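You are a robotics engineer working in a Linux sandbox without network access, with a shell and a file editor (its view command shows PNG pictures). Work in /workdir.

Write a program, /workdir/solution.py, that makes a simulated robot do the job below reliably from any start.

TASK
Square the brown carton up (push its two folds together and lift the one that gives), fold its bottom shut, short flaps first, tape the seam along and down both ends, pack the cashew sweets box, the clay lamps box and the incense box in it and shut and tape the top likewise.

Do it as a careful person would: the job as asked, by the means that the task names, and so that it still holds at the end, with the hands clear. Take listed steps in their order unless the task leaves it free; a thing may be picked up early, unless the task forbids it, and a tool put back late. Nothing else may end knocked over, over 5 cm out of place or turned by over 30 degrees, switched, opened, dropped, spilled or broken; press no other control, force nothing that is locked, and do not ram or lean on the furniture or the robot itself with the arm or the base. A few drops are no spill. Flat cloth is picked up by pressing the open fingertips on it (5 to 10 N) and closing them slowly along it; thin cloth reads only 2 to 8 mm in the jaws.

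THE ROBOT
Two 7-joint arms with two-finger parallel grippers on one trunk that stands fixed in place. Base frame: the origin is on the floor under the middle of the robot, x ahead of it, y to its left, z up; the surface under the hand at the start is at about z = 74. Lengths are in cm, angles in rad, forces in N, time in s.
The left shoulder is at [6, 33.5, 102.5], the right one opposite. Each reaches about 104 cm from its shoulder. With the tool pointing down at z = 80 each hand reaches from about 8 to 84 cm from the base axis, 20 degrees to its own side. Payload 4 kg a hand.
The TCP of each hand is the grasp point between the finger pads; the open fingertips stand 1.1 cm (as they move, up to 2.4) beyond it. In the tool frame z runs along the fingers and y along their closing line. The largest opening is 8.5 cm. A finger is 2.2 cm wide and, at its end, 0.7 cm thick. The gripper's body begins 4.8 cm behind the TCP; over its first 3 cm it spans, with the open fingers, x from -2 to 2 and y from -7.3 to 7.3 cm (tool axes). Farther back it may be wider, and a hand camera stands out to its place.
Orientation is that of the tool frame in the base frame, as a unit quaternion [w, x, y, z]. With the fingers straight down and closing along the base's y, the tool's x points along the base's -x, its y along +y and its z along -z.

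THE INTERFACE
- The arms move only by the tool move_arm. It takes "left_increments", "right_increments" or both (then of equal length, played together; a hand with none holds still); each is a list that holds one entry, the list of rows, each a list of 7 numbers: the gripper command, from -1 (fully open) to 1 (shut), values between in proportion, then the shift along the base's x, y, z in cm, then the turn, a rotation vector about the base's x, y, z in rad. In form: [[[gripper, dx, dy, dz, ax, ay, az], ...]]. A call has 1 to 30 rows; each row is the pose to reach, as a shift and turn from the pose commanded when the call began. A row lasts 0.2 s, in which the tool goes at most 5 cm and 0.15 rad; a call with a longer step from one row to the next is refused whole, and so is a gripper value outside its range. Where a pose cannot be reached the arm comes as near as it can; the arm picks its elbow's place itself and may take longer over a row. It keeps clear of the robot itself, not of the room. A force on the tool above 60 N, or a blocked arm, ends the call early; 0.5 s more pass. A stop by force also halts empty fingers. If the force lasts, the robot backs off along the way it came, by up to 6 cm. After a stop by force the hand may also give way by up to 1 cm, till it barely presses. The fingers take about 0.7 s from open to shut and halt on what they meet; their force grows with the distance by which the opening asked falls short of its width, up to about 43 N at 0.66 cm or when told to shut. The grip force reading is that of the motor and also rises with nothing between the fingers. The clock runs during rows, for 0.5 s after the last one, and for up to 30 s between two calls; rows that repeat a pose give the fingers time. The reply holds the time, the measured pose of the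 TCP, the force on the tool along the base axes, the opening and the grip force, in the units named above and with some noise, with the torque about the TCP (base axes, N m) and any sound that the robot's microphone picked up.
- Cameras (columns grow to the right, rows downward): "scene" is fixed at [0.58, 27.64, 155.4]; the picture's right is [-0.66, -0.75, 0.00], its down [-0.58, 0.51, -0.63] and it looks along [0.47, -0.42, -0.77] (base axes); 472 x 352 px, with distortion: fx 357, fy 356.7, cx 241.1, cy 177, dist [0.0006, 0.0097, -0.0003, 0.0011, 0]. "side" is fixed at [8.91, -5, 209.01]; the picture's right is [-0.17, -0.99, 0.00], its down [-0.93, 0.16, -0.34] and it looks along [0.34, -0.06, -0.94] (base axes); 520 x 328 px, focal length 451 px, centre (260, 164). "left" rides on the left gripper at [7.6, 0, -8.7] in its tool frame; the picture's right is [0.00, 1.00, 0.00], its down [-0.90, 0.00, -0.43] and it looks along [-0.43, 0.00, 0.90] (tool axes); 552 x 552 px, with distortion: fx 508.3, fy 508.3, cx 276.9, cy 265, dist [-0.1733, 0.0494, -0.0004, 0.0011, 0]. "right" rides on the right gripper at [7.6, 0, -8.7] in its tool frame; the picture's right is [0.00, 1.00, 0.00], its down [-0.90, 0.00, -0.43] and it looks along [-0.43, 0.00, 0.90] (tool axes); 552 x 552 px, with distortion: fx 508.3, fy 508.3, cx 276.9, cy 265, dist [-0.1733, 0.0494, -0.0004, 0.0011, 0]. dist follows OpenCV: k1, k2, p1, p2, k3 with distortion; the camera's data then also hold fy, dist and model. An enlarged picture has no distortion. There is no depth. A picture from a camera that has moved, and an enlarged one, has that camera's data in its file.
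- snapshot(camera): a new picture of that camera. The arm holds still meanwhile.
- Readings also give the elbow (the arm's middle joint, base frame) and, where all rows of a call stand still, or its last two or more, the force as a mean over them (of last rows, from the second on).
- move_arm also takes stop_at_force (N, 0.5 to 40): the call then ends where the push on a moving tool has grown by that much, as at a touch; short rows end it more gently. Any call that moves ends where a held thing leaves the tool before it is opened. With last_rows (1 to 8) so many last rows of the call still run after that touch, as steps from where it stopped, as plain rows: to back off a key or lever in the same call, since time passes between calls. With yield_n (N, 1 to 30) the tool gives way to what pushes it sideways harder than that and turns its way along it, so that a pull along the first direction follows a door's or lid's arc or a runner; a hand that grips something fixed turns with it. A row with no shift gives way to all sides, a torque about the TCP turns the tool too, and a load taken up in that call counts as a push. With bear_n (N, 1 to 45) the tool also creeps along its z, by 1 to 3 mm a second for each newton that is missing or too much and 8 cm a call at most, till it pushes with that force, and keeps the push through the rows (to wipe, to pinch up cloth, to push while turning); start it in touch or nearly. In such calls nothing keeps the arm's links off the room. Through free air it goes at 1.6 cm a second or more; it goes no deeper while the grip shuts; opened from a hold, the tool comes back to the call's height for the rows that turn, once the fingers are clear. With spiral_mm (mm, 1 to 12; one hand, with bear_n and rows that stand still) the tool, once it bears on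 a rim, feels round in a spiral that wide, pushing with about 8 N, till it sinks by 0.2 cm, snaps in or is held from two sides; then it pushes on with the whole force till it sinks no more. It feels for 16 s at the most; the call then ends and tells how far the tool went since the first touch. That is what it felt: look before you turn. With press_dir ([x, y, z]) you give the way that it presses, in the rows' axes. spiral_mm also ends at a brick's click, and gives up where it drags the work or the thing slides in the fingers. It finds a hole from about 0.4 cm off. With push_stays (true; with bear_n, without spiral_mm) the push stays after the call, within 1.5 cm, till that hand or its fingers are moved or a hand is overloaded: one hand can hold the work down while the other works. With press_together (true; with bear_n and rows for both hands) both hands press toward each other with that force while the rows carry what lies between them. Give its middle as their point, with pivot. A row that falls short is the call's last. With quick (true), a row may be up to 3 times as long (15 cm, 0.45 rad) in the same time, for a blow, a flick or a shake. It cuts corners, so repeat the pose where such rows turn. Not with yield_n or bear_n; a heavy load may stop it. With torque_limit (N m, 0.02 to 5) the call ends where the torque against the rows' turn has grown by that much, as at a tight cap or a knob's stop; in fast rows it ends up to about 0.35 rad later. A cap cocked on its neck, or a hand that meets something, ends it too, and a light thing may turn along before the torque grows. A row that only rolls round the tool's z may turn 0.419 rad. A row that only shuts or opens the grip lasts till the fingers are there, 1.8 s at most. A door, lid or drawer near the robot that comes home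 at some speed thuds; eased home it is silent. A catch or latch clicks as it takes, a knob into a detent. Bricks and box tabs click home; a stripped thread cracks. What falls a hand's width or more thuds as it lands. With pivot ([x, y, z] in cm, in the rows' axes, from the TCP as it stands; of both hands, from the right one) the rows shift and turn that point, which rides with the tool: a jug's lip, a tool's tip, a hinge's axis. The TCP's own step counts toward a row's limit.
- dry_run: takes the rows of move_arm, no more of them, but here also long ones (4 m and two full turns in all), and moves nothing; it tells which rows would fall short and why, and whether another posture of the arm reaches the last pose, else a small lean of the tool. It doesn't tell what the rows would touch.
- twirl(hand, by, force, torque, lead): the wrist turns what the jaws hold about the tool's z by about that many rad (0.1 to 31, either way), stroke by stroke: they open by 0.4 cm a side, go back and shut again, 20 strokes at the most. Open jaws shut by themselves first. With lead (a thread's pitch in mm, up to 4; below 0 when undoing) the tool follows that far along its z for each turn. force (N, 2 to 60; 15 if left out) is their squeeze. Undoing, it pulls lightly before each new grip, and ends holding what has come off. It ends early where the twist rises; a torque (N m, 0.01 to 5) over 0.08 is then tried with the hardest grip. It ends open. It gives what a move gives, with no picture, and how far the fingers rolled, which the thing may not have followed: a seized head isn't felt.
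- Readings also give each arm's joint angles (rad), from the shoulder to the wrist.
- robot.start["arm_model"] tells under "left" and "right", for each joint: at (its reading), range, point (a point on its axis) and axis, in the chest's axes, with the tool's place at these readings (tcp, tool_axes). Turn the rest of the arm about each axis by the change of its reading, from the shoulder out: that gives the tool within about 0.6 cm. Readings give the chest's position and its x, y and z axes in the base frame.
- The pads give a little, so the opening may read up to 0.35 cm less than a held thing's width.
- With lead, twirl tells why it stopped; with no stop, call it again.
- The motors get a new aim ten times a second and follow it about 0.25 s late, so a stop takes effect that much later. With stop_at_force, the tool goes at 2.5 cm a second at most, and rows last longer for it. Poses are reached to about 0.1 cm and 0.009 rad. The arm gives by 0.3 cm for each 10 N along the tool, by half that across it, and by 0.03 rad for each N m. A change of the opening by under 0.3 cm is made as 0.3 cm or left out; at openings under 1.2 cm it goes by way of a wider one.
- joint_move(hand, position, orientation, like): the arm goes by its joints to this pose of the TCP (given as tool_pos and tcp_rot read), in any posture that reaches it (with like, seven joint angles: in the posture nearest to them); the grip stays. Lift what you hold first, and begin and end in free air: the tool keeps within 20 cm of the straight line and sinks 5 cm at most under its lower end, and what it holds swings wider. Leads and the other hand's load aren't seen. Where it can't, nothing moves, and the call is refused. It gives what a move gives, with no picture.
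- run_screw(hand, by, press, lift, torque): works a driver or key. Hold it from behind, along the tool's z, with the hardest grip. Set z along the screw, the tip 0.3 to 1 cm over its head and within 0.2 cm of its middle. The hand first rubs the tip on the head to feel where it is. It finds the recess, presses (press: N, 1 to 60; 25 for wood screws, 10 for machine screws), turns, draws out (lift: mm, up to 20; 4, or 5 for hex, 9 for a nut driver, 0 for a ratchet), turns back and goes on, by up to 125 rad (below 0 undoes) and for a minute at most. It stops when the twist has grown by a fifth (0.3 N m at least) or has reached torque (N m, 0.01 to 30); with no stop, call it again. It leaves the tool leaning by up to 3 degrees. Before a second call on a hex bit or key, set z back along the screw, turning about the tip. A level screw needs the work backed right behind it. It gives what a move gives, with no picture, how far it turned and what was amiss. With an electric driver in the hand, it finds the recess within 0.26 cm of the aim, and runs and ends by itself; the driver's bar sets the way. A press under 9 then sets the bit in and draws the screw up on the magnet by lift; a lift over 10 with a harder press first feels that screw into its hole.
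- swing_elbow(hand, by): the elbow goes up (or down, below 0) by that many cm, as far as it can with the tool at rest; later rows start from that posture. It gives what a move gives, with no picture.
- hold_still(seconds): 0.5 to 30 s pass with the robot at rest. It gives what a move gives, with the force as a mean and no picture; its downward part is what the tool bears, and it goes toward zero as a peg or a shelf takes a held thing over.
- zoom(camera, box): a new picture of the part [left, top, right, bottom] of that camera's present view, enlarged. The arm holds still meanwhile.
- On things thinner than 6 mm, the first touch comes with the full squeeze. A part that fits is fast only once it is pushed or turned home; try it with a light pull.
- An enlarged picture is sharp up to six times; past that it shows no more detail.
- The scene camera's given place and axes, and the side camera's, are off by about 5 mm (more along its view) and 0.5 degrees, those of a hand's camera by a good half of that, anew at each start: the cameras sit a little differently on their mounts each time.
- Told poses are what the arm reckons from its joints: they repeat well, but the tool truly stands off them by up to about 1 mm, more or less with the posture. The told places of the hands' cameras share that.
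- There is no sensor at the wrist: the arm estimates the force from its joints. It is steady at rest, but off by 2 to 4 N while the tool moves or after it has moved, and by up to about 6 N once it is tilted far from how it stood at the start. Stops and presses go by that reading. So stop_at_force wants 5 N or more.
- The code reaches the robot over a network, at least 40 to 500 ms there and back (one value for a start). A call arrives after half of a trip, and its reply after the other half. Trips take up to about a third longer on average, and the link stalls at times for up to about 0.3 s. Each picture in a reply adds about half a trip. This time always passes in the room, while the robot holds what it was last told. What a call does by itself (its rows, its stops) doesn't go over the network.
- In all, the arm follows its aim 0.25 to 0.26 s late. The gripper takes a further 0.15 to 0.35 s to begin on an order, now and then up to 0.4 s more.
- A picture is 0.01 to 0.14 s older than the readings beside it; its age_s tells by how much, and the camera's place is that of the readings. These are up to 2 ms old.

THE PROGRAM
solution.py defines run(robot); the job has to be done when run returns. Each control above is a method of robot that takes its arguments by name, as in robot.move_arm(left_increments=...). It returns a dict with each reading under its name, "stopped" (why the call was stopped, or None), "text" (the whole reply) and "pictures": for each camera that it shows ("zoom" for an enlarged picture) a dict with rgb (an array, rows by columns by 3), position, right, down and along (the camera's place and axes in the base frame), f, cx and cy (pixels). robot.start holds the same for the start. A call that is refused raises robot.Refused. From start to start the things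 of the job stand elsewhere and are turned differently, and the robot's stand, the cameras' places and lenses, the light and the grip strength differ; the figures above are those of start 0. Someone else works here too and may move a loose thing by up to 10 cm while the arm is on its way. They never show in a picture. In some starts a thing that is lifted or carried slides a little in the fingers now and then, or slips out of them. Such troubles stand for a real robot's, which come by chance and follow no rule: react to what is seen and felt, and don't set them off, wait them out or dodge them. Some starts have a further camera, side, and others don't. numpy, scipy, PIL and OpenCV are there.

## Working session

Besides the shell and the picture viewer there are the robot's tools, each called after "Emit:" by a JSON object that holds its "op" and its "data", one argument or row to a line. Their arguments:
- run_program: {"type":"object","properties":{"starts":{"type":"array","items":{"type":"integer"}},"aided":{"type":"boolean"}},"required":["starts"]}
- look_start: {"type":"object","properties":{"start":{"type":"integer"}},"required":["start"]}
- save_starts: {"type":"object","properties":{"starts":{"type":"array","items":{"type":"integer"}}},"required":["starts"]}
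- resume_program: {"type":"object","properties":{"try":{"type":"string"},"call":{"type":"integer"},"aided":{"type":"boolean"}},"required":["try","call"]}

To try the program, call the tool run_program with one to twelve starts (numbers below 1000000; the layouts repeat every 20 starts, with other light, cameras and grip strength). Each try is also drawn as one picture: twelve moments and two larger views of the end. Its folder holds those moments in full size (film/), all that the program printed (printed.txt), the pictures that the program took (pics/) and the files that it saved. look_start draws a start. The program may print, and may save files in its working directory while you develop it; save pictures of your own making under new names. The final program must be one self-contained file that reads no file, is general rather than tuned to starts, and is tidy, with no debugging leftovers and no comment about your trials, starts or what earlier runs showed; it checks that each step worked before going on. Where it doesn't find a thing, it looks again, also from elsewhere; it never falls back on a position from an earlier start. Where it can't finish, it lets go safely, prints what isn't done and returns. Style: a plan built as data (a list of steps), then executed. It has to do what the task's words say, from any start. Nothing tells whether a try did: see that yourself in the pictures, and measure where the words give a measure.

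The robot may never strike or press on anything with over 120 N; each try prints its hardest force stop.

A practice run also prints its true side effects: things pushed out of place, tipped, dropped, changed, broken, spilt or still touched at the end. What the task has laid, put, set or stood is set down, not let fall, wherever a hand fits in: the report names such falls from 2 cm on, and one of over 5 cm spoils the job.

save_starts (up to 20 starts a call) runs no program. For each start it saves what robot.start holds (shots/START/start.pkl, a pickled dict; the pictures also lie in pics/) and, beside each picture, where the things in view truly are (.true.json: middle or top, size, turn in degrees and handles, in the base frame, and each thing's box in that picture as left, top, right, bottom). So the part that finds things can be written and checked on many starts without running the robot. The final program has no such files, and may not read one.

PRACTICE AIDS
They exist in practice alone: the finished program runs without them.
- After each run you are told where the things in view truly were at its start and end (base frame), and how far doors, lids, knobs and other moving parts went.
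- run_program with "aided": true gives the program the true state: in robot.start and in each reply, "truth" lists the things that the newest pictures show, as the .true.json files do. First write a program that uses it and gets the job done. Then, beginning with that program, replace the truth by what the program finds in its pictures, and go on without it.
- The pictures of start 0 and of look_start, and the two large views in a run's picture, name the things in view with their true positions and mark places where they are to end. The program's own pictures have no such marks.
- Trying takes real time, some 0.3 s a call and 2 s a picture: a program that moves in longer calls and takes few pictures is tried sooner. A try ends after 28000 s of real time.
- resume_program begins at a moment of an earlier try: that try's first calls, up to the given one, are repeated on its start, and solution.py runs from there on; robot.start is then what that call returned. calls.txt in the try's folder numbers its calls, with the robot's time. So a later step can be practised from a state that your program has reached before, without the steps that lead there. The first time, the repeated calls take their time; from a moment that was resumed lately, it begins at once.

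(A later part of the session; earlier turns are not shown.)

View /workdir/v/ver1.png

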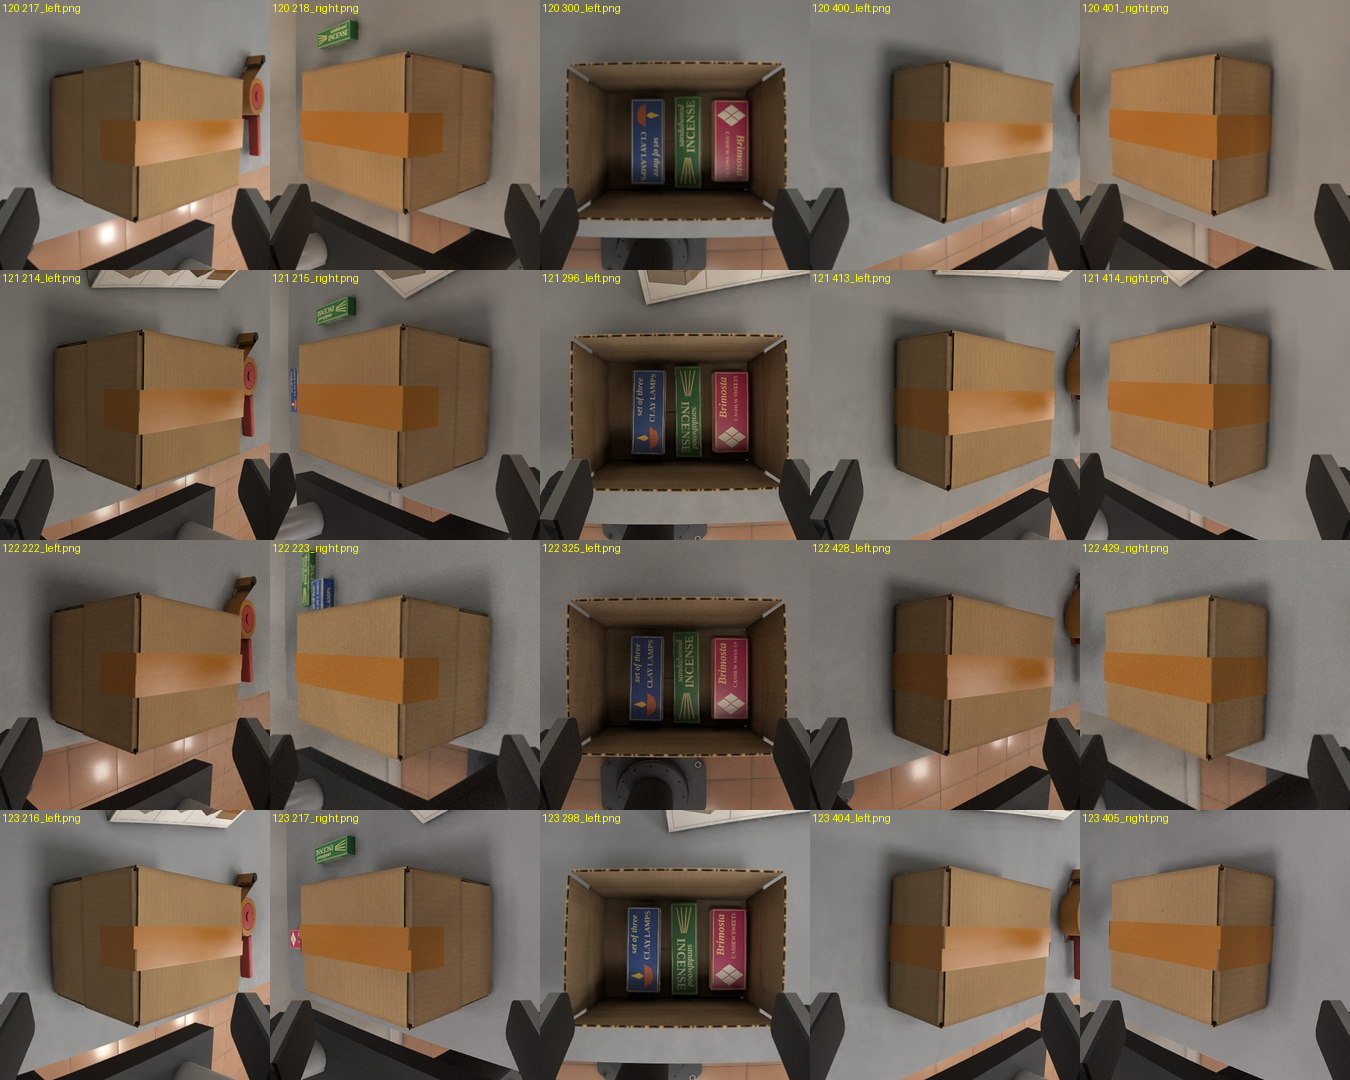

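View /workdir/v/ver2.png

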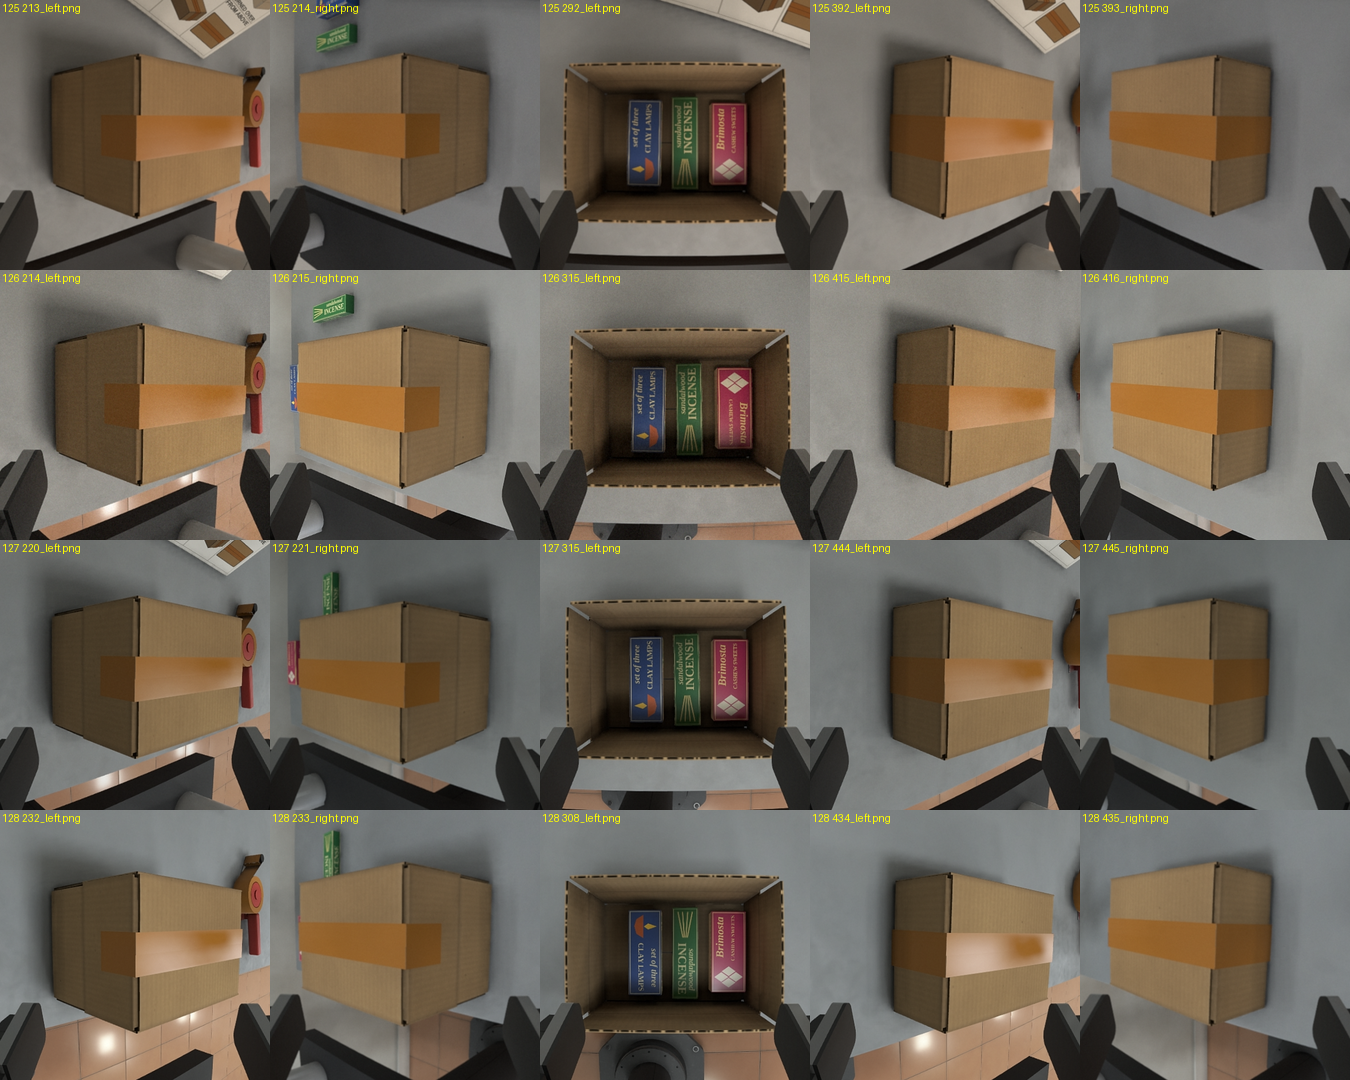

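View /workdir/v/ver3.png

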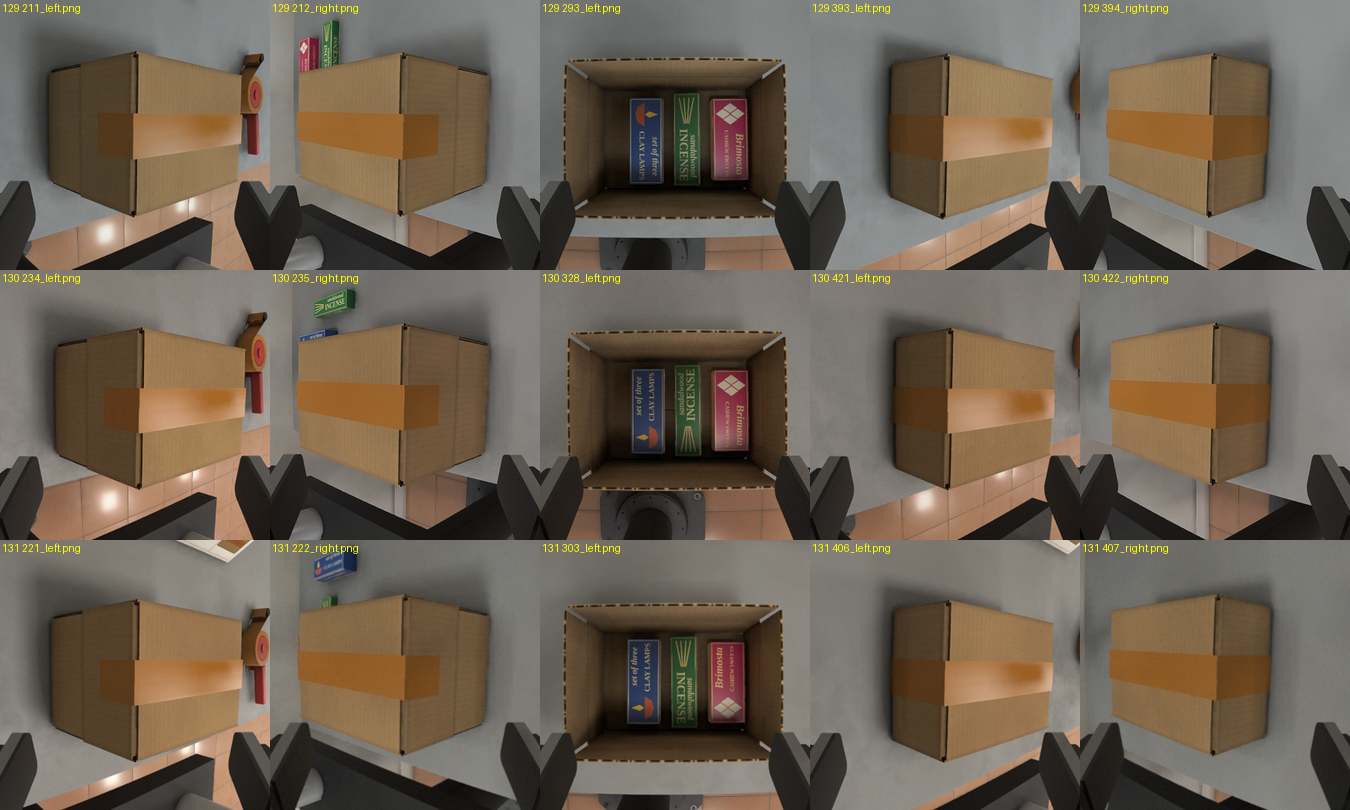

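Emit:
{"op": "run_program", "data": {
  "starts": [132,133,134,135,136,137,138,139,140,141,142,143]
}}

```text
start 132: the program ran to its end; ended at 785 s after 338 calls; force stops 0; side effects: none; picture: runs/082_start132/film.png
truly, at the start (base frame, cm): brown carton middle [44.8, -1.4, 74.2], turned -71.0 degrees; cashew sweets box middle [50.6, 36.5, 75.7], turned 152.0 degrees; brown carton inside top [40.6, -2.9, 82.8], turned -71.0 degrees; clay lamps box middle [44.8, 22.0, 75.9], turned 115.0 degrees; incense box middle [64.7, 21.0, 75.2], turned -79.0 degrees; brown carton back wall middle [50.4, -17.5, 75.2], turned to 178.0 degrees (shut 90.0, open 0.0); brown carton back bottom flap middle [41.5, -20.5, 75.2], turned to 0.0 degrees (shut 90.0, open 0.0); brown carton left wall middle [43.7, 1.9, 74.9], turned to 2.0 degrees (shut 90.0, open 0.0); brown carton front bottom flap middle [36.0, -4.5, 74.2], turned to 0.0 degrees (shut 90.0, open 0.0); brown carton left bottom flap middle [35.2, -1.0, 74.9], turned to 0.0 degrees (shut 90.0, open 0.0); brown carton back top flap middle [59.2, -14.4, 75.2], turned to 0.0 degrees (shut 90.0, open 0.0); brown carton front top flap middle [53.7, 1.6, 74.2], turned to 0.0 degrees (shut 90.0, open 0.0); brown carton left top flap middle [52.2, 4.8, 74.9], turned to 0.0 degrees (shut 90.0, open 0.0); carton leaflet middle [82.5, -14.6, 87.3], turned -75.0 degrees
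truly, at the end (base frame, cm): brown carton middle [53.6, -3.6, 79.2], turned -92.0 degrees; cashew sweets box middle [44.5, -11.8, 76.4], turned 178.0 degrees; brown carton inside top [45.0, -3.2, 74.8], turned -92.0 degrees; clay lamps box middle [45.0, 1.6, 76.6], turned 177.0 degrees; incense box middle [44.7, -4.9, 75.7], turned -2.0 degrees; brown carton right top flap middle [44.6, -11.1, 83.9], turned to 89.9 degrees (shut 90.0, open 0.0); brown carton left top flap middle [45.3, 4.6, 83.9], turned to 89.9 degrees (shut 90.0, open 0.0); brown carton right wall middle [44.5, -15.4, 79.2], turned to 89.7 degrees (shut 90.0, open 0.0); brown carton left wall middle [45.4, 8.9, 79.2], turned to 89.7 degrees (shut 90.0, open 0.0); red tape gun middle [49.2, -45.9, 76.9], turned 10.0 degrees; brown carton back top flap middle [40.6, -3.1, 84.3], turned to 90.2 degrees (shut 90.0, open 0.0); brown carton front top flap middle [49.3, -3.4, 84.3], turned to 90.2 degrees (shut 90.0, open 0.0); brown carton left bottom flap middle [45.3, 4.6, 74.5], turned to 89.7 degrees (shut 90.0, open 0.0); brown carton back wall middle [36.3, -3.0, 79.2], turned to 90.3 degrees (shut 90.0, open 0.0); brown carton back bottom flap middle [40.6, -3.1, 74.2], turned to 90.0 degrees (shut 90.0, open 0.0); brown carton front bottom flap middle [49.3, -3.4, 74.2], turned to 90.0 degrees (shut 90.0, open 0.0)
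truly, parts that move: brown carton back wall turns from 90 (shut) to 0 (open) degrees: 178 at the start, 45.8 to 178 on the way, 90.3 at the end; brown carton back bottom flap turns from 90 (shut) to 0 (open) degrees: 0 at the start, -1.4 to 90.3 on the way, 90 at the end; brown carton left wall turns from 90 (shut) to 0 (open) degrees: 2 at the start, 2 to 134.2 on the way, 89.7 at the end; brown carton front bottom flap turns from 90 (shut) to 0 (open) degrees: 0 at the start, -3.5 to 90.3 on the way, 90 at the end; brown carton left bottom flap turns from 90 (shut) to 0 (open) degrees: 0 at the start, 0 to 95.2 on the way, 89.7 at the end; brown carton back top flap turns from 90 (shut) to 0 (open) degrees: 0 at the start, -0.2 to 90.3 on the way, 90.2 at the end; brown carton front top flap turns from 90 (shut) to 0 (open) degrees: 0 at the start, -1.4 to 90.3 on the way, 90.2 at the end; brown carton left top flap turns from 90 (shut) to 0 (open) degrees: 0 at the start, 0 to 90 on the way, 89.9 at the end
The carton is packed and taped.

start 133: the program ran to its end; ended at 704 s after 352 calls; force stops 0; side effects: none; picture: runs/082_start133/film.png
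truly, at the start (base frame, cm): brown carton middle [46.5, -6.5, 74.2], turned -90.0 degrees; cashew sweets box middle [35.6, 21.0, 75.7], turned 167.0 degrees; brown carton inside top [42.0, -6.5, 82.8], turned -90.0 degrees; clay lamps box middle [47.0, 25.9, 75.9], turned 86.0 degrees; incense box middle [65.8, 23.6, 75.2], turned -157.0 degrees; brown carton left wall middle [46.5, -3.0, 74.9], turned to 2.0 degrees (shut 90.0, open 0.0); brown carton left bottom flap middle [37.5, -3.0, 74.9], turned to 0.0 degrees (shut 90.0, open 0.0); brown carton front bottom flap middle [37.1, -6.5, 74.2], turned to 0.0 degrees (shut 90.0, open 0.0); brown carton left top flap middle [55.5, -3.0, 74.9], turned to 0.0 degrees (shut 90.0, open 0.0); brown carton front top flap middle [55.9, -6.5, 74.2], turned to 0.0 degrees (shut 90.0, open 0.0); brown carton back wall middle [46.5, -23.5, 75.2], turned to 178.0 degrees (shut 90.0, open 0.0); brown carton back bottom flap middle [37.1, -23.5, 75.2], turned to 0.0 degrees (shut 90.0, open 0.0); brown carton back top flap middle [55.9, -23.5, 75.2], turned to 0.0 degrees (shut 90.0, open 0.0); brown carton right wall middle [46.5, -27.0, 74.5], turned to 2.0 degrees (shut 90.0, open 0.0); brown carton right bottom flap middle [37.5, -27.0, 74.5], turned to -0.0 degrees (shut 90.0, open 0.0); brown carton right top flap middle [55.5, -27.0, 74.5], turned to -0.0 degrees (shut 90.0, open 0.0)
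truly, at the end (base frame, cm): brown carton middle [53.5, -8.7, 79.2], turned -94.0 degrees; cashew sweets box middle [44.2, -16.7, 76.4], turned 176.0 degrees; brown carton inside top [44.8, -8.1, 74.8], turned -94.0 degrees; clay lamps box middle [45.1, -3.3, 76.6], turned 175.0 degrees; incense box middle [44.5, -9.8, 75.7], turned 176.0 degrees; brown carton right top flap middle [44.2, -16.0, 83.9], turned to 89.9 degrees (shut 90.0, open 0.0); brown carton left top flap middle [45.4, -0.3, 83.9], turned to 89.9 degrees (shut 90.0, open 0.0); brown carton right wall middle [43.9, -20.3, 79.2], turned to 89.5 degrees (shut 90.0, open 0.0); brown carton left wall middle [45.7, 4.0, 79.2], turned to 89.5 degrees (shut 90.0, open 0.0); red tape gun middle [48.8, -50.5, 76.9], turned 12.0 degrees; brown carton back top flap middle [40.5, -7.9, 84.3], turned to 90.2 degrees (shut 90.0, open 0.0); brown carton front top flap middle [49.2, -8.4, 84.3], turned to 90.2 degrees (shut 90.0, open 0.0); brown carton left bottom flap middle [45.4, -0.3, 74.5], turned to 89.7 degrees (shut 90.0, open 0.0); brown carton back wall middle [36.2, -7.6, 79.2], turned to 90.5 degrees (shut 90.0, open 0.0); brown carton back bottom flap middle [40.5, -7.9, 74.2], turned to 90.0 degrees (shut 90.0, open 0.0); brown carton front bottom flap middle [49.2, -8.4, 74.2], turned to 90.0 degrees (shut 90.0, open 0.0)
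truly, parts that move: brown carton left wall turns from 90 (shut) to 0 (open) degrees: 2 at the start, 2 to 134.2 on the way, 89.5 at the end; brown carton left bottom flap turns from 90 (shut) to 0 (open) degrees: 0 at the start, 0 to 93.6 on the way, 89.7 at the end; brown carton front bottom flap turns from 90 (shut) to 0 (open) degrees: 0 at the start, -2.6 to 90.3 on the way, 90 at the end; brown carton left top flap turns from 90 (shut) to 0 (open) degrees: 0 at the start, 0 to 90 on the way, 89.9 at the end; brown carton front top flap turns from 90 (shut) to 0 (open) degrees: 0 at the start, -0.7 to 90.3 on the way, 90.2 at the end; brown carton back wall turns from 90 (shut) to 0 (open) degrees: 178 at the start, 45.8 to 178 on the way, 90.5 at the end; brown carton back bottom flap turns from 90 (shut) to 0 (open) degrees: 0 at the start, -1.4 to 90.3 on the way, 90 at the end; brown carton back top flap turns from 90 (shut) to 0 (open) degrees: 0 at the start, -0.2 to 90.3 on the way, 90.2 at the end
The carton is packed and taped.

start 134: the program ran to its end; ended at 749 s after 361 calls; force stops 0; side effects: none; picture: runs/082_start134/film.png
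truly, at the start (base frame, cm): brown carton middle [42.3, -10.6, 74.2], turned -80.0 degrees; cashew sweets box middle [26.0, 20.6, 75.7], turned 85.0 degrees; brown carton inside top [37.9, -11.3, 82.8], turned -80.0 degrees; clay lamps box middle [36.0, 16.1, 75.9], turned -106.0 degrees; incense box middle [59.4, 17.4, 75.2], turned 3.0 degrees; brown carton back wall middle [45.2, -27.3, 75.2], turned to 178.0 degrees (shut 90.0, open 0.0); brown carton back top flap middle [54.4, -25.7, 75.2], turned to 0.0 degrees (shut 90.0, open 0.0); brown carton right wall middle [45.8, -30.8, 74.5], turned to 2.0 degrees (shut 90.0, open 0.0); brown carton right top flap middle [54.7, -29.2, 74.5], turned to -0.0 degrees (shut 90.0, open 0.0); brown carton back bottom flap middle [36.0, -28.9, 75.2], turned to 0.0 degrees (shut 90.0, open 0.0); brown carton right bottom flap middle [36.9, -32.3, 74.5], turned to -0.0 degrees (shut 90.0, open 0.0); brown carton front top flap middle [51.6, -9.0, 74.2], turned to 0.0 degrees (shut 90.0, open 0.0); brown carton left wall middle [41.7, -7.1, 74.9], turned to 2.0 degrees (shut 90.0, open 0.0); brown carton left top flap middle [50.6, -5.6, 74.9], turned to 0.0 degrees (shut 90.0, open 0.0); brown carton front bottom flap middle [33.1, -12.2, 74.2], turned to 0.0 degrees (shut 90.0, open 0.0); brown carton left bottom flap middle [32.9, -8.6, 74.9], turned to 0.0 degrees (shut 90.0, open 0.0)
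truly, at the end (base frame, cm): brown carton middle [46.8, -10.2, 79.2], turned -92.0 degrees; cashew sweets box middle [37.6, -18.6, 76.4], turned 178.0 degrees; brown carton inside top [38.1, -9.9, 74.8], turned -92.0 degrees; clay lamps box middle [38.4, -5.1, 76.6], turned -4.0 degrees; incense box middle [38.0, -11.6, 75.7], turned -1.0 degrees; brown carton right top flap middle [37.8, -17.8, 83.9], turned to 90.0 degrees (shut 90.0, open 0.0); brown carton left top flap middle [38.4, -2.0, 83.9], turned to 90.0 degrees (shut 90.0, open 0.0); brown carton right wall middle [37.7, -22.1, 79.2], turned to 89.7 degrees (shut 90.0, open 0.0); brown carton left wall middle [38.5, 2.3, 79.2], turned to 89.7 degrees (shut 90.0, open 0.0); brown carton back top flap middle [33.8, -9.8, 84.3], turned to 90.2 degrees (shut 90.0, open 0.0); red tape gun middle [38.9, -55.5, 76.9], turned 10.0 degrees; brown carton front top flap middle [42.5, -10.0, 84.3], turned to 90.2 degrees (shut 90.0, open 0.0); brown carton left bottom flap middle [38.4, -2.0, 74.5], turned to 89.7 degrees (shut 90.0, open 0.0); brown carton back wall middle [29.4, -9.6, 79.2], turned to 90.3 degrees (shut 90.0, open 0.0); brown carton back bottom flap middle [33.8, -9.8, 74.2], turned to 90.0 degrees (shut 90.0, open 0.0); brown carton front bottom flap middle [42.5, -10.0, 74.2], turned to 90.0 degrees (shut 90.0, open 0.0)
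truly, parts that move: brown carton back wall turns from 90 (shut) to 0 (open) degrees: 178 at the start, 45.8 to 178 on the way, 90.3 at the end; brown carton back top flap turns from 90 (shut) to 0 (open) degrees: 0 at the start, -0.1 to 90.3 on the way, 90.2 at the end; brown carton right wall turns from 90 (shut) to 0 (open) degrees: 2 at the start, 2 to 134.2 on the way, 89.7 at the end; brown carton right top flap turns from 90 (shut) to 0 (open) degrees: -0 at the start, -0 to 98.1 on the way, 90 at the end; brown carton back bottom flap turns from 90 (shut) to 0 (open) degrees: 0 at the start, -1.4 to 90.3 on the way, 90 at the end; brown carton right bottom flap turns from 90 (shut) to 0 (open) degrees: -0 at the start, -0 to 99 on the way, 89.7 at the end; brown carton front top flap turns from 90 (shut) to 0 (open) degrees: 0 at the start, -0.9 to 90.3 on the way, 90.2 at the end; brown carton left wall turns from 90 (shut) to 0 (open) degrees: 2 at the start, 2 to 134.2 on the way, 89.7 at the end
take the tape gun for the bottom: the tape gun slipped out of the fingers
The carton is packed and taped.

start 135: the program ran to its end; ended at 835 s after 348 calls; force stops 0; side effects: none; picture: runs/082_start135/film.png
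truly, at the start (base frame, cm): brown carton middle [52.5, -7.5, 74.2], turned -84.0 degrees; cashew sweets box middle [39.1, 22.1, 75.7], turned 168.0 degrees; brown carton inside top [48.0, -8.0, 82.8], turned -84.0 degrees; clay lamps box middle [53.1, 11.0, 75.9], turned -10.0 degrees; incense box middle [57.8, 28.4, 75.2], turned 148.0 degrees; brown carton back bottom flap middle [45.0, -25.4, 75.2], turned to 0.0 degrees (shut 90.0, open 0.0); brown carton front bottom flap middle [43.1, -8.5, 74.2], turned to 0.0 degrees (shut 90.0, open 0.0); brown carton back wall middle [54.3, -24.4, 75.2], turned to 178.0 degrees (shut 90.0, open 0.0); brown carton left bottom flap middle [43.1, -5.0, 74.9], turned to 0.0 degrees (shut 90.0, open 0.0); brown carton left wall middle [52.1, -4.0, 74.9], turned to 2.0 degrees (shut 90.0, open 0.0); brown carton left top flap middle [61.0, -3.0, 74.9], turned to 0.0 degrees (shut 90.0, open 0.0); brown carton back top flap middle [63.6, -23.4, 75.2], turned to 0.0 degrees (shut 90.0, open 0.0); brown carton front top flap middle [61.8, -6.5, 74.2], turned to 0.0 degrees (shut 90.0, open 0.0); red tape gun middle [48.9, -50.6, 76.9], turned 10.0 degrees
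truly, at the end (base frame, cm): brown carton middle [53.7, -7.6, 79.2], turned -92.0 degrees; cashew sweets box middle [44.6, -16.0, 76.4], turned 178.0 degrees; brown carton inside top [45.0, -7.3, 74.8], turned -92.0 degrees; clay lamps box middle [45.0, -2.5, 76.6], turned -4.0 degrees; incense box middle [44.9, -9.0, 75.7], turned 178.0 degrees; brown carton right top flap middle [44.7, -15.2, 83.9], turned to 89.9 degrees (shut 90.0, open 0.0); brown carton left top flap middle [45.3, 0.5, 83.9], turned to 89.9 degrees (shut 90.0, open 0.0); brown carton right wall middle [44.5, -19.5, 79.2], turned to 89.6 degrees (shut 90.0, open 0.0); brown carton left wall middle [45.5, 4.9, 79.2], turned to 89.6 degrees (shut 90.0, open 0.0); red tape gun middle [48.9, -50.8, 76.9], turned 14.0 degrees; brown carton back top flap middle [40.6, -7.2, 84.3], turned to 90.2 degrees (shut 90.0, open 0.0); brown carton front top flap middle [49.4, -7.4, 84.3], turned to 90.2 degrees (shut 90.0, open 0.0); brown carton left bottom flap middle [45.3, 0.5, 74.5], turned to 89.7 degrees (shut 90.0, open 0.0); brown carton back wall middle [36.3, -7.0, 79.2], turned to 90.4 degrees (shut 90.0, open 0.0); brown carton back bottom flap middle [40.6, -7.2, 74.2], turned to 90.0 degrees (shut 90.0, open 0.0); brown carton front bottom flap middle [49.4, -7.4, 74.2], turned to 90.0 degrees (shut 90.0, open 0.0)
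truly, parts that move: brown carton back bottom flap turns from 90 (shut) to 0 (open) degrees: 0 at the start, -1.4 to 90.3 on the way, 90 at the end; brown carton front bottom flap turns from 90 (shut) to 0 (open) degrees: 0 at the start, -0.7 to 90.3 on the way, 90 at the end; brown carton back wall turns from 90 (shut) to 0 (open) degrees: 178 at the start, 45.7 to 178 on the way, 90.4 at the end; brown carton left bottom flap turns from 90 (shut) to 0 (open) degrees: 0 at the start, 0 to 90 on the way, 89.7 at the end; brown carton left wall turns from 90 (shut) to 0 (open) degrees: 2 at the start, 2 to 134.3 on the way, 89.6 at the end; brown carton left top flap turns from 90 (shut) to 0 (open) degrees: 0 at the start, 0 to 90 on the way, 89.9 at the end; brown carton back top flap turns from 90 (shut) to 0 (open) degrees: 0 at the start, 0 to 90.3 on the way, 90.2 at the end; brown carton front top flap turns from 90 (shut) to 0 (open) degrees: 0 at the start, -0.8 to 90.3 on the way, 90.2 at the end
pack the incense box: the incense box is not between the fingers
The carton is packed and taped.

start 136: the program ran to its end; ended at 749 s after 355 calls; force stops 0; side effects: none; picture: runs/082_start136/film.png
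truly, at the start (base frame, cm): brown carton middle [36.1, -20.0, 74.2], turned -94.0 degrees; cashew sweets box middle [33.7, 8.7, 75.7], turned 91.0 degrees; brown carton inside top [31.6, -19.7, 82.8], turned -94.0 degrees; clay lamps box middle [48.5, 6.2, 75.9], turned -120.0 degrees; incense box middle [63.1, 13.5, 75.2], turned 100.0 degrees; brown carton front top flap middle [45.4, -20.7, 74.2], turned to 0.0 degrees (shut 90.0, open 0.0); brown carton back top flap middle [44.2, -37.6, 75.2], turned to 0.0 degrees (shut 90.0, open 0.0); brown carton left top flap middle [45.3, -17.2, 74.9], turned to 0.0 degrees (shut 90.0, open 0.0); brown carton back wall middle [34.9, -37.0, 75.2], turned to 178.0 degrees (shut 90.0, open 0.0); brown carton right top flap middle [43.6, -41.1, 74.5], turned to -0.0 degrees (shut 90.0, open 0.0); brown carton left wall middle [36.3, -16.5, 74.9], turned to 2.0 degrees (shut 90.0, open 0.0); brown carton right wall middle [34.6, -40.5, 74.5], turned to 2.0 degrees (shut 90.0, open 0.0); brown carton left bottom flap middle [27.4, -15.9, 74.9], turned to 0.0 degrees (shut 90.0, open 0.0); brown carton front bottom flap middle [26.7, -19.4, 74.2], turned to 0.0 degrees (shut 90.0, open 0.0); brown carton back bottom flap middle [25.5, -36.3, 75.2], turned to 0.0 degrees (shut 90.0, open 0.0); carton leaflet middle [80.8, -14.2, 87.3], turned -91.0 degrees
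truly, at the end (base frame, cm): brown carton middle [52.0, -10.7, 79.2], turned -92.0 degrees; cashew sweets box middle [42.9, -18.9, 76.4], turned 178.0 degrees; brown carton inside top [43.3, -10.4, 74.8], turned -92.0 degrees; clay lamps box middle [43.4, -5.5, 76.6], turned 178.0 degrees; incense box middle [43.2, -12.0, 75.8], turned 178.0 degrees; brown carton right top flap middle [43.1, -18.0, 83.9], turned to 90.0 degrees (shut 90.0, open 0.0); brown carton left top flap middle [43.5, -2.2, 83.9], turned to 90.0 degrees (shut 90.0, open 0.0); brown carton right wall middle [42.8, -22.3, 79.2], turned to 91.9 degrees (shut 90.0, open 0.0); brown carton left wall middle [43.8, 2.1, 79.2], turned to 91.9 degrees (shut 90.0, open 0.0); brown carton back top flap middle [39.0, -9.6, 84.3], turned to 90.2 degrees (shut 90.0, open 0.0); brown carton front top flap middle [47.7, -10.6, 84.3], turned to 90.2 degrees (shut 90.0, open 0.0); brown carton left bottom flap middle [43.5, -2.2, 74.5], turned to 89.7 degrees (shut 90.0, open 0.0); red tape gun middle [44.4, -60.4, 76.9], turned 10.0 degrees; brown carton back wall middle [34.6, -9.5, 79.2], turned to 88.1 degrees (shut 90.0, open 0.0); brown carton back bottom flap middle [39.0, -9.6, 74.2], turned to 90.0 degrees (shut 90.0, open 0.0); brown carton front bottom flap middle [47.7, -10.6, 74.2], turned to 90.0 degrees (shut 90.0, open 0.0)
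truly, parts that move: brown carton front top flap turns from 90 (shut) to 0 (open) degrees: 0 at the start, -0.5 to 90.3 on the way, 90.2 at the end; brown carton back top flap turns from 90 (shut) to 0 (open) degrees: 0 at the start, 0 to 90.3 on the way, 90.2 at the end; brown carton left top flap turns from 90 (shut) to 0 (open) degrees: 0 at the start, 0 to 90 on the way, 90 at the end; brown carton back wall turns from 90 (shut) to 0 (open) degrees: 178 at the start, 45.5 to 178 on the way, 88.1 at the end; brown carton right top flap turns from 90 (shut) to 0 (open) degrees: -0 at the start, -0 to 97.8 on the way, 90 at the end; brown carton left wall turns from 90 (shut) to 0 (open) degrees: 2 at the start, 2 to 134.5 on the way, 91.9 at the end; brown carton right wall turns from 90 (shut) to 0 (open) degrees: 2 at the start, 2 to 134.5 on the way, 91.9 at the end; brown carton left bottom flap turns from 90 (shut) to 0 (open) degrees: 0 at the start, 0 to 94.2 on the way, 89.7 at the end
clear the work site: the incense box is not between the fingers
The carton is packed and taped.

start 137: the program ran to its end; ended at 736 s after 352 calls; force stops 0; side effects: none; picture: runs/082_start137/film.png
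truly, at the start (base frame, cm): cashew sweets box middle [41.8, 17.9, 75.7], turned 112.0 degrees; brown carton inside top [44.7, -6.3, 82.8], turned -75.0 degrees; clay lamps box middle [54.8, 19.9, 75.9], turned -116.0 degrees; incense box middle [67.8, 20.6, 75.2], turned -56.0 degrees; brown carton back wall middle [53.4, -21.5, 75.2], turned to 178.0 degrees (shut 90.0, open 0.0); brown carton back bottom flap middle [44.4, -23.9, 75.2], turned to 0.0 degrees (shut 90.0, open 0.0); brown carton back top flap middle [62.5, -19.0, 75.2], turned to 0.0 degrees (shut 90.0, open 0.0); brown carton front bottom flap middle [39.9, -7.5, 74.2], turned to 0.0 degrees (shut 90.0, open 0.0); brown carton left wall middle [48.1, -1.7, 74.9], turned to 2.0 degrees (shut 90.0, open 0.0); brown carton left bottom flap middle [39.4, -4.1, 74.9], turned to 0.0 degrees (shut 90.0, open 0.0); brown carton front top flap middle [58.1, -2.6, 74.2], turned to 0.0 degrees (shut 90.0, open 0.0); brown carton left top flap middle [56.8, 0.6, 74.9], turned to 0.0 degrees (shut 90.0, open 0.0); red tape gun middle [53.9, -50.6, 76.9], turned 10.0 degrees; carton leaflet middle [90.0, -24.6, 87.3], turned -95.0 degrees
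truly, at the end (base frame, cm): brown carton middle [54.9, -8.0, 79.2], turned -92.0 degrees; cashew sweets box middle [46.0, -16.4, 76.4], turned 178.0 degrees; brown carton inside top [46.2, -7.6, 74.8], turned -92.0 degrees; clay lamps box middle [46.3, -2.9, 76.6], turned 176.0 degrees; incense box middle [46.3, -9.4, 75.7], turned -2.0 degrees; brown carton right top flap middle [45.9, -15.6, 83.9], turned to 90.0 degrees (shut 90.0, open 0.0); brown carton left top flap middle [46.6, 0.2, 83.9], turned to 90.0 degrees (shut 90.0, open 0.0); brown carton right wall middle [45.7, -19.9, 79.2], turned to 89.4 degrees (shut 90.0, open 0.0); brown carton left wall middle [46.7, 4.5, 79.2], turned to 89.4 degrees (shut 90.0, open 0.0); brown carton back top flap middle [41.9, -7.6, 84.3], turned to 90.2 degrees (shut 90.0, open 0.0); brown carton front top flap middle [50.6, -7.8, 84.3], turned to 90.2 degrees (shut 90.0, open 0.0); brown carton left bottom flap middle [46.6, 0.2, 74.5], turned to 89.7 degrees (shut 90.0, open 0.0); red tape gun middle [55.1, -50.3, 76.9], turned 11.0 degrees; brown carton back wall middle [37.5, -7.4, 79.2], turned to 90.6 degrees (shut 90.0, open 0.0); brown carton back bottom flap middle [41.9, -7.6, 74.2], turned to 90.0 degrees (shut 90.0, open 0.0); brown carton front bottom flap middle [50.6, -7.8, 74.2], turned to 90.0 degrees (shut 90.0, open 0.0)
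truly, parts that move: brown carton back wall turns from 90 (shut) to 0 (open) degrees: 178 at the start, 45.9 to 178 on the way, 90.6 at the end; brown carton back bottom flap turns from 90 (shut) to 0 (open) degrees: 0 at the start, -1.5 to 90.3 on the way, 90 at the end; brown carton back top flap turns from 90 (shut) to 0 (open) degrees: 0 at the start, -0.1 to 90.3 on the way, 90.2 at the end; brown carton front bottom flap turns from 90 (shut) to 0 (open) degrees: 0 at the start, -3.4 to 90.3 on the way, 90 at the end; brown carton left wall turns from 90 (shut) to 0 (open) degrees: 2 at the start, 2 to 134.1 on the way, 89.4 at the end; brown carton left bottom flap turns from 90 (shut) to 0 (open) degrees: 0 at the start, 0 to 94.4 on the way, 89.7 at the end; brown carton front top flap turns from 90 (shut) to 0 (open) degrees: 0 at the start, -1.2 to 90.3 on the way, 90.2 at the end; brown carton left top flap turns from 90 (shut) to 0 (open) degrees: 0 at the start, 0 to 90 on the way, 90 at the end
The carton is packed and taped.

start 138: the program ran to its end; ended at 729 s after 345 calls; force stops 0; side effects: none; picture: runs/082_start138/film.png
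truly, at the start (base frame, cm): brown carton middle [53.6, -9.0, 74.2], turned -99.0 degrees; cashew sweets box middle [45.3, 31.4, 75.7], turned 84.0 degrees; brown carton inside top [49.2, -8.3, 82.8], turned -99.0 degrees; clay lamps box middle [54.6, 16.0, 75.9], turned 56.0 degrees; incense box middle [78.4, 12.8, 75.2], turned -16.0 degrees; brown carton back wall middle [51.0, -25.8, 75.2], turned to 178.0 degrees (shut 90.0, open 0.0); brown carton back bottom flap middle [41.7, -24.4, 75.2], turned to 0.0 degrees (shut 90.0, open 0.0); brown carton back top flap middle [60.2, -27.2, 75.2], turned to 0.0 degrees (shut 90.0, open 0.0); brown carton left wall middle [54.1, -5.5, 74.9], turned to 2.0 degrees (shut 90.0, open 0.0); brown carton front bottom flap middle [44.3, -7.6, 74.2], turned to 0.0 degrees (shut 90.0, open 0.0); brown carton left bottom flap middle [45.2, -4.2, 74.9], turned to 0.0 degrees (shut 90.0, open 0.0); brown carton front top flap middle [62.9, -10.5, 74.2], turned to 0.0 degrees (shut 90.0, open 0.0); brown carton left top flap middle [63.0, -6.9, 74.9], turned to 0.0 degrees (shut 90.0, open 0.0); red tape gun middle [53.9, -50.6, 76.9], turned 10.0 degrees; carton leaflet middle [87.3, -17.7, 87.3], turned -106.0 degrees
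truly, at the end (base frame, cm): brown carton middle [54.9, -7.9, 79.2], turned -93.0 degrees; cashew sweets box middle [45.8, -16.2, 76.4], turned 178.0 degrees; brown carton inside top [46.2, -7.5, 74.8], turned -93.0 degrees; clay lamps box middle [46.4, -2.7, 76.6], turned -4.0 degrees; incense box middle [46.1, -9.2, 75.7], turned -2.0 degrees; brown carton right top flap middle [45.8, -15.4, 83.9], turned to 90.0 degrees (shut 90.0, open 0.0); brown carton left top flap middle [46.6, 0.3, 83.9], turned to 90.0 degrees (shut 90.0, open 0.0); brown carton right wall middle [45.7, -19.7, 79.2], turned to 89.5 degrees (shut 90.0, open 0.0); brown carton left wall middle [46.7, 4.6, 79.2], turned to 89.5 degrees (shut 90.0, open 0.0); brown carton back top flap middle [41.8, -7.4, 84.3], turned to 90.2 degrees (shut 90.0, open 0.0); brown carton front top flap middle [50.6, -7.7, 84.3], turned to 90.2 degrees (shut 90.0, open 0.0); red tape gun middle [54.1, -50.1, 76.9], turned 11.0 degrees; brown carton left bottom flap middle [46.6, 0.3, 74.5], turned to 89.7 degrees (shut 90.0, open 0.0); brown carton back wall middle [37.5, -7.2, 79.2], turned to 90.5 degrees (shut 90.0, open 0.0); brown carton back bottom flap middle [41.8, -7.4, 74.2], turned to 90.0 degrees (shut 90.0, open 0.0); brown carton front bottom flap middle [50.6, -7.7, 74.2], turned to 90.0 degrees (shut 90.0, open 0.0)
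truly, parts that move: brown carton back wall turns from 90 (shut) to 0 (open) degrees: 178 at the start, 45.7 to 178 on the way, 90.5 at the end; brown carton back bottom flap turns from 90 (shut) to 0 (open) degrees: 0 at the start, -1.5 to 90.3 on the way, 90 at the end; brown carton back top flap turns from 90 (shut) to 0 (open) degrees: 0 at the start, 0 to 90.3 on the way, 90.2 at the end; brown carton left wall turns from 90 (shut) to 0 (open) degrees: 2 at the start, 2 to 134.3 on the way, 89.5 at the end; brown carton front bottom flap turns from 90 (shut) to 0 (open) degrees: 0 at the start, -3.6 to 90.3 on the way, 90 at the end; brown carton left bottom flap turns from 90 (shut) to 0 (open) degrees: 0 at the start, 0 to 94 on the way, 89.7 at the end; brown carton front top flap turns from 90 (shut) to 0 (open) degrees: 0 at the start, -1.5 to 90.3 on the way, 90.2 at the end; brown carton left top flap turns from 90 (shut) to 0 (open) degrees: 0 at the start, 0 to 90 on the way, 90 at the end
The carton is packed and taped.

start 139: the program ran to its end; ended at 750 s after 340 calls; force stops 0; side effects: none; picture: runs/082_start139/film.png
truly, at the start (base frame, cm): brown carton middle [39.3, -16.3, 74.2], turned -118.0 degrees; cashew sweets box middle [25.4, 13.4, 75.7], turned -33.0 degrees; brown carton inside top [35.3, -14.2, 82.8], turned -118.0 degrees; clay lamps box middle [37.4, 17.6, 75.9], turned -96.0 degrees; incense box middle [50.4, 8.5, 75.2], turned -42.0 degrees; brown carton back top flap middle [39.4, -35.7, 75.2], turned to 0.0 degrees (shut 90.0, open 0.0); carton leaflet middle [70.9, -24.7, 87.3], turned -95.0 degrees; brown carton right top flap middle [37.4, -38.6, 74.5], turned to -0.0 degrees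 (shut 90.0, open 0.0); brown carton front top flap middle [47.5, -20.8, 74.2], turned to 0.0 degrees (shut 90.0, open 0.0); brown carton left top flap middle [48.8, -17.5, 74.9], turned to 0.0 degrees (shut 90.0, open 0.0); brown carton back wall middle [31.1, -31.2, 75.2], turned to 178.0 degrees (shut 90.0, open 0.0); brown carton right wall middle [29.5, -34.3, 74.5], turned to 2.0 degrees (shut 90.0, open 0.0); red tape gun middle [38.9, -55.6, 76.9], turned 10.0 degrees; brown carton left wall middle [40.9, -13.2, 74.9], turned to 2.0 degrees (shut 90.0, open 0.0); brown carton back bottom flap middle [22.9, -26.7, 75.2], turned to 0.0 degrees (shut 90.0, open 0.0); brown carton right bottom flap middle [21.6, -30.0, 74.5], turned to -0.0 degrees (shut 90.0, open 0.0)
truly, at the end (base frame, cm): brown carton middle [46.7, -10.4, 79.2], turned -92.0 degrees; brown carton inside top [38.0, -10.1, 74.8], turned -92.0 degrees; brown carton left top flap middle [38.3, -2.3, 83.9], turned to 90.0 degrees (shut 90.0, open 0.0); brown carton right top flap middle [37.6, -18.0, 83.9], turned to 90.0 degrees (shut 90.0, open 0.0); brown carton left wall middle [38.4, 2.0, 79.2], turned to 89.5 degrees (shut 90.0, open 0.0); brown carton right wall middle [37.5, -22.3, 79.2], turned to 89.5 degrees (shut 90.0, open 0.0); brown carton back top flap middle [33.6, -10.0, 84.3], turned to 90.2 degrees (shut 90.0, open 0.0); red tape gun middle [38.6, -55.8, 76.9], turned 10.0 degrees; brown carton front top flap middle [42.3, -10.2, 84.3], turned to 90.2 degrees (shut 90.0, open 0.0); brown carton left bottom flap middle [38.3, -2.3, 74.5], turned to 89.7 degrees (shut 90.0, open 0.0); brown carton back wall middle [29.3, -9.9, 79.2], turned to 90.5 degrees (shut 90.0, open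 0.0); brown carton back bottom flap middle [33.6, -10.0, 74.2], turned to 90.0 degrees (shut 90.0, open 0.0); brown carton front bottom flap middle [42.3, -10.2, 74.2], turned to 90.0 degrees (shut 90.0, open 0.0); carton leaflet middle [70.9, -24.7, 87.3], turned -95.0 degrees
truly, parts that move: brown carton back top flap turns from 90 (shut) to 0 (open) degrees: 0 at the start, 0 to 90.3 on the way, 90.2 at the end; brown carton right top flap turns from 90 (shut) to 0 (open) degrees: -0 at the start, -0 to 98.2 on the way, 90 at the end; brown carton front top flap turns from 90 (shut) to 0 (open) degrees: 0 at the start, -0.5 to 90.3 on the way, 90.2 at the end; brown carton left top flap turns from 90 (shut) to 0 (open) degrees: 0 at the start, 0 to 90 on the way, 90 at the end; brown carton back wall turns from 90 (shut) to 0 (open) degrees: 178 at the start, 45.2 to 178 on the way, 90.5 at the end; brown carton right wall turns from 90 (shut) to 0 (open) degrees: 2 at the start, 2 to 134.8 on the way, 89.5 at the end; brown carton left wall turns from 90 (shut) to 0 (open) degrees: 2 at the start, 2 to 134.8 on the way, 89.5 at the end; brown carton back bottom flap turns from 90 (shut) to 0 (open) degrees: 0 at the start, -1.4 to 90.3 on the way, 90 at the end
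The carton is packed and taped.

start 140: the program ran to its end; ended at 866 s after 369 calls; force stops 0; side effects: none; picture: runs/082_start140/film.png
truly, at the start (base frame, cm): brown carton middle [47.0, -16.0, 74.2], turned -76.0 degrees; cashew sweets box middle [37.5, 16.9, 75.7], turned -133.0 degrees; brown carton inside top [42.7, -17.1, 82.8], turned -76.0 degrees; clay lamps box middle [51.1, 7.3, 75.9], turned 71.0 degrees; incense box middle [65.8, 12.4, 75.2], turned 57.0 degrees; brown carton back wall middle [51.0, -32.5, 75.2], turned to 178.0 degrees (shut 90.0, open 0.0); brown carton right wall middle [51.9, -36.0, 74.5], turned to 2.0 degrees (shut 90.0, open 0.0); brown carton back bottom flap middle [41.9, -34.8, 75.2], turned to 0.0 degrees (shut 90.0, open 0.0); brown carton back top flap middle [60.2, -30.3, 75.2], turned to 0.0 degrees (shut 90.0, open 0.0); brown carton right bottom flap middle [43.1, -38.1, 74.5], turned to -0.0 degrees (shut 90.0, open 0.0); brown carton right top flap middle [60.6, -33.8, 74.5], turned to -0.0 degrees (shut 90.0, open 0.0); brown carton left top flap middle [54.9, -10.5, 74.9], turned to 0.0 degrees (shut 90.0, open 0.0); brown carton left wall middle [46.2, -12.6, 74.9], turned to 2.0 degrees (shut 90.0, open 0.0); brown carton front top flap middle [56.1, -13.8, 74.2], turned to 0.0 degrees (shut 90.0, open 0.0); red tape gun middle [48.9, -60.6, 76.9], turned 10.0 degrees; brown carton front bottom flap middle [37.9, -18.3, 74.2], turned to 0.0 degrees (shut 90.0, open 0.0)
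truly, at the end (base frame, cm): brown carton middle [53.6, -10.4, 79.2], turned -92.0 degrees; cashew sweets box middle [44.5, -18.9, 76.4], turned 178.0 degrees; brown carton inside top [44.9, -10.0, 74.8], turned -92.0 degrees; clay lamps box middle [45.0, -5.5, 76.6], turned 178.0 degrees; incense box middle [44.6, -12.0, 75.7], turned -2.0 degrees; brown carton right top flap middle [44.6, -17.9, 83.9], turned to 89.9 degrees (shut 90.0, open 0.0); brown carton left top flap middle [45.2, -2.2, 83.9], turned to 89.9 degrees (shut 90.0, open 0.0); brown carton right wall middle [44.4, -22.2, 79.2], turned to 89.7 degrees (shut 90.0, open 0.0); brown carton left wall middle [45.4, 2.1, 79.2], turned to 89.7 degrees (shut 90.0, open 0.0); brown carton back top flap middle [40.5, -9.9, 84.3], turned to 90.2 degrees (shut 90.0, open 0.0); brown carton front top flap middle [49.3, -10.2, 84.3], turned to 90.2 degrees (shut 90.0, open 0.0); brown carton left bottom flap middle [45.2, -2.2, 74.5], turned to 89.7 degrees (shut 90.0, open 0.0); brown carton back wall middle [36.2, -9.7, 79.2], turned to 90.3 degrees (shut 90.0, open 0.0); red tape gun middle [49.2, -60.2, 76.9], turned 11.0 degrees; brown carton back bottom flap middle [40.5, -9.9, 74.2], turned to 90.0 degrees (shut 90.0, open 0.0); brown carton front bottom flap middle [49.3, -10.2, 74.2], turned to 90.0 degrees (shut 90.0, open 0.0)
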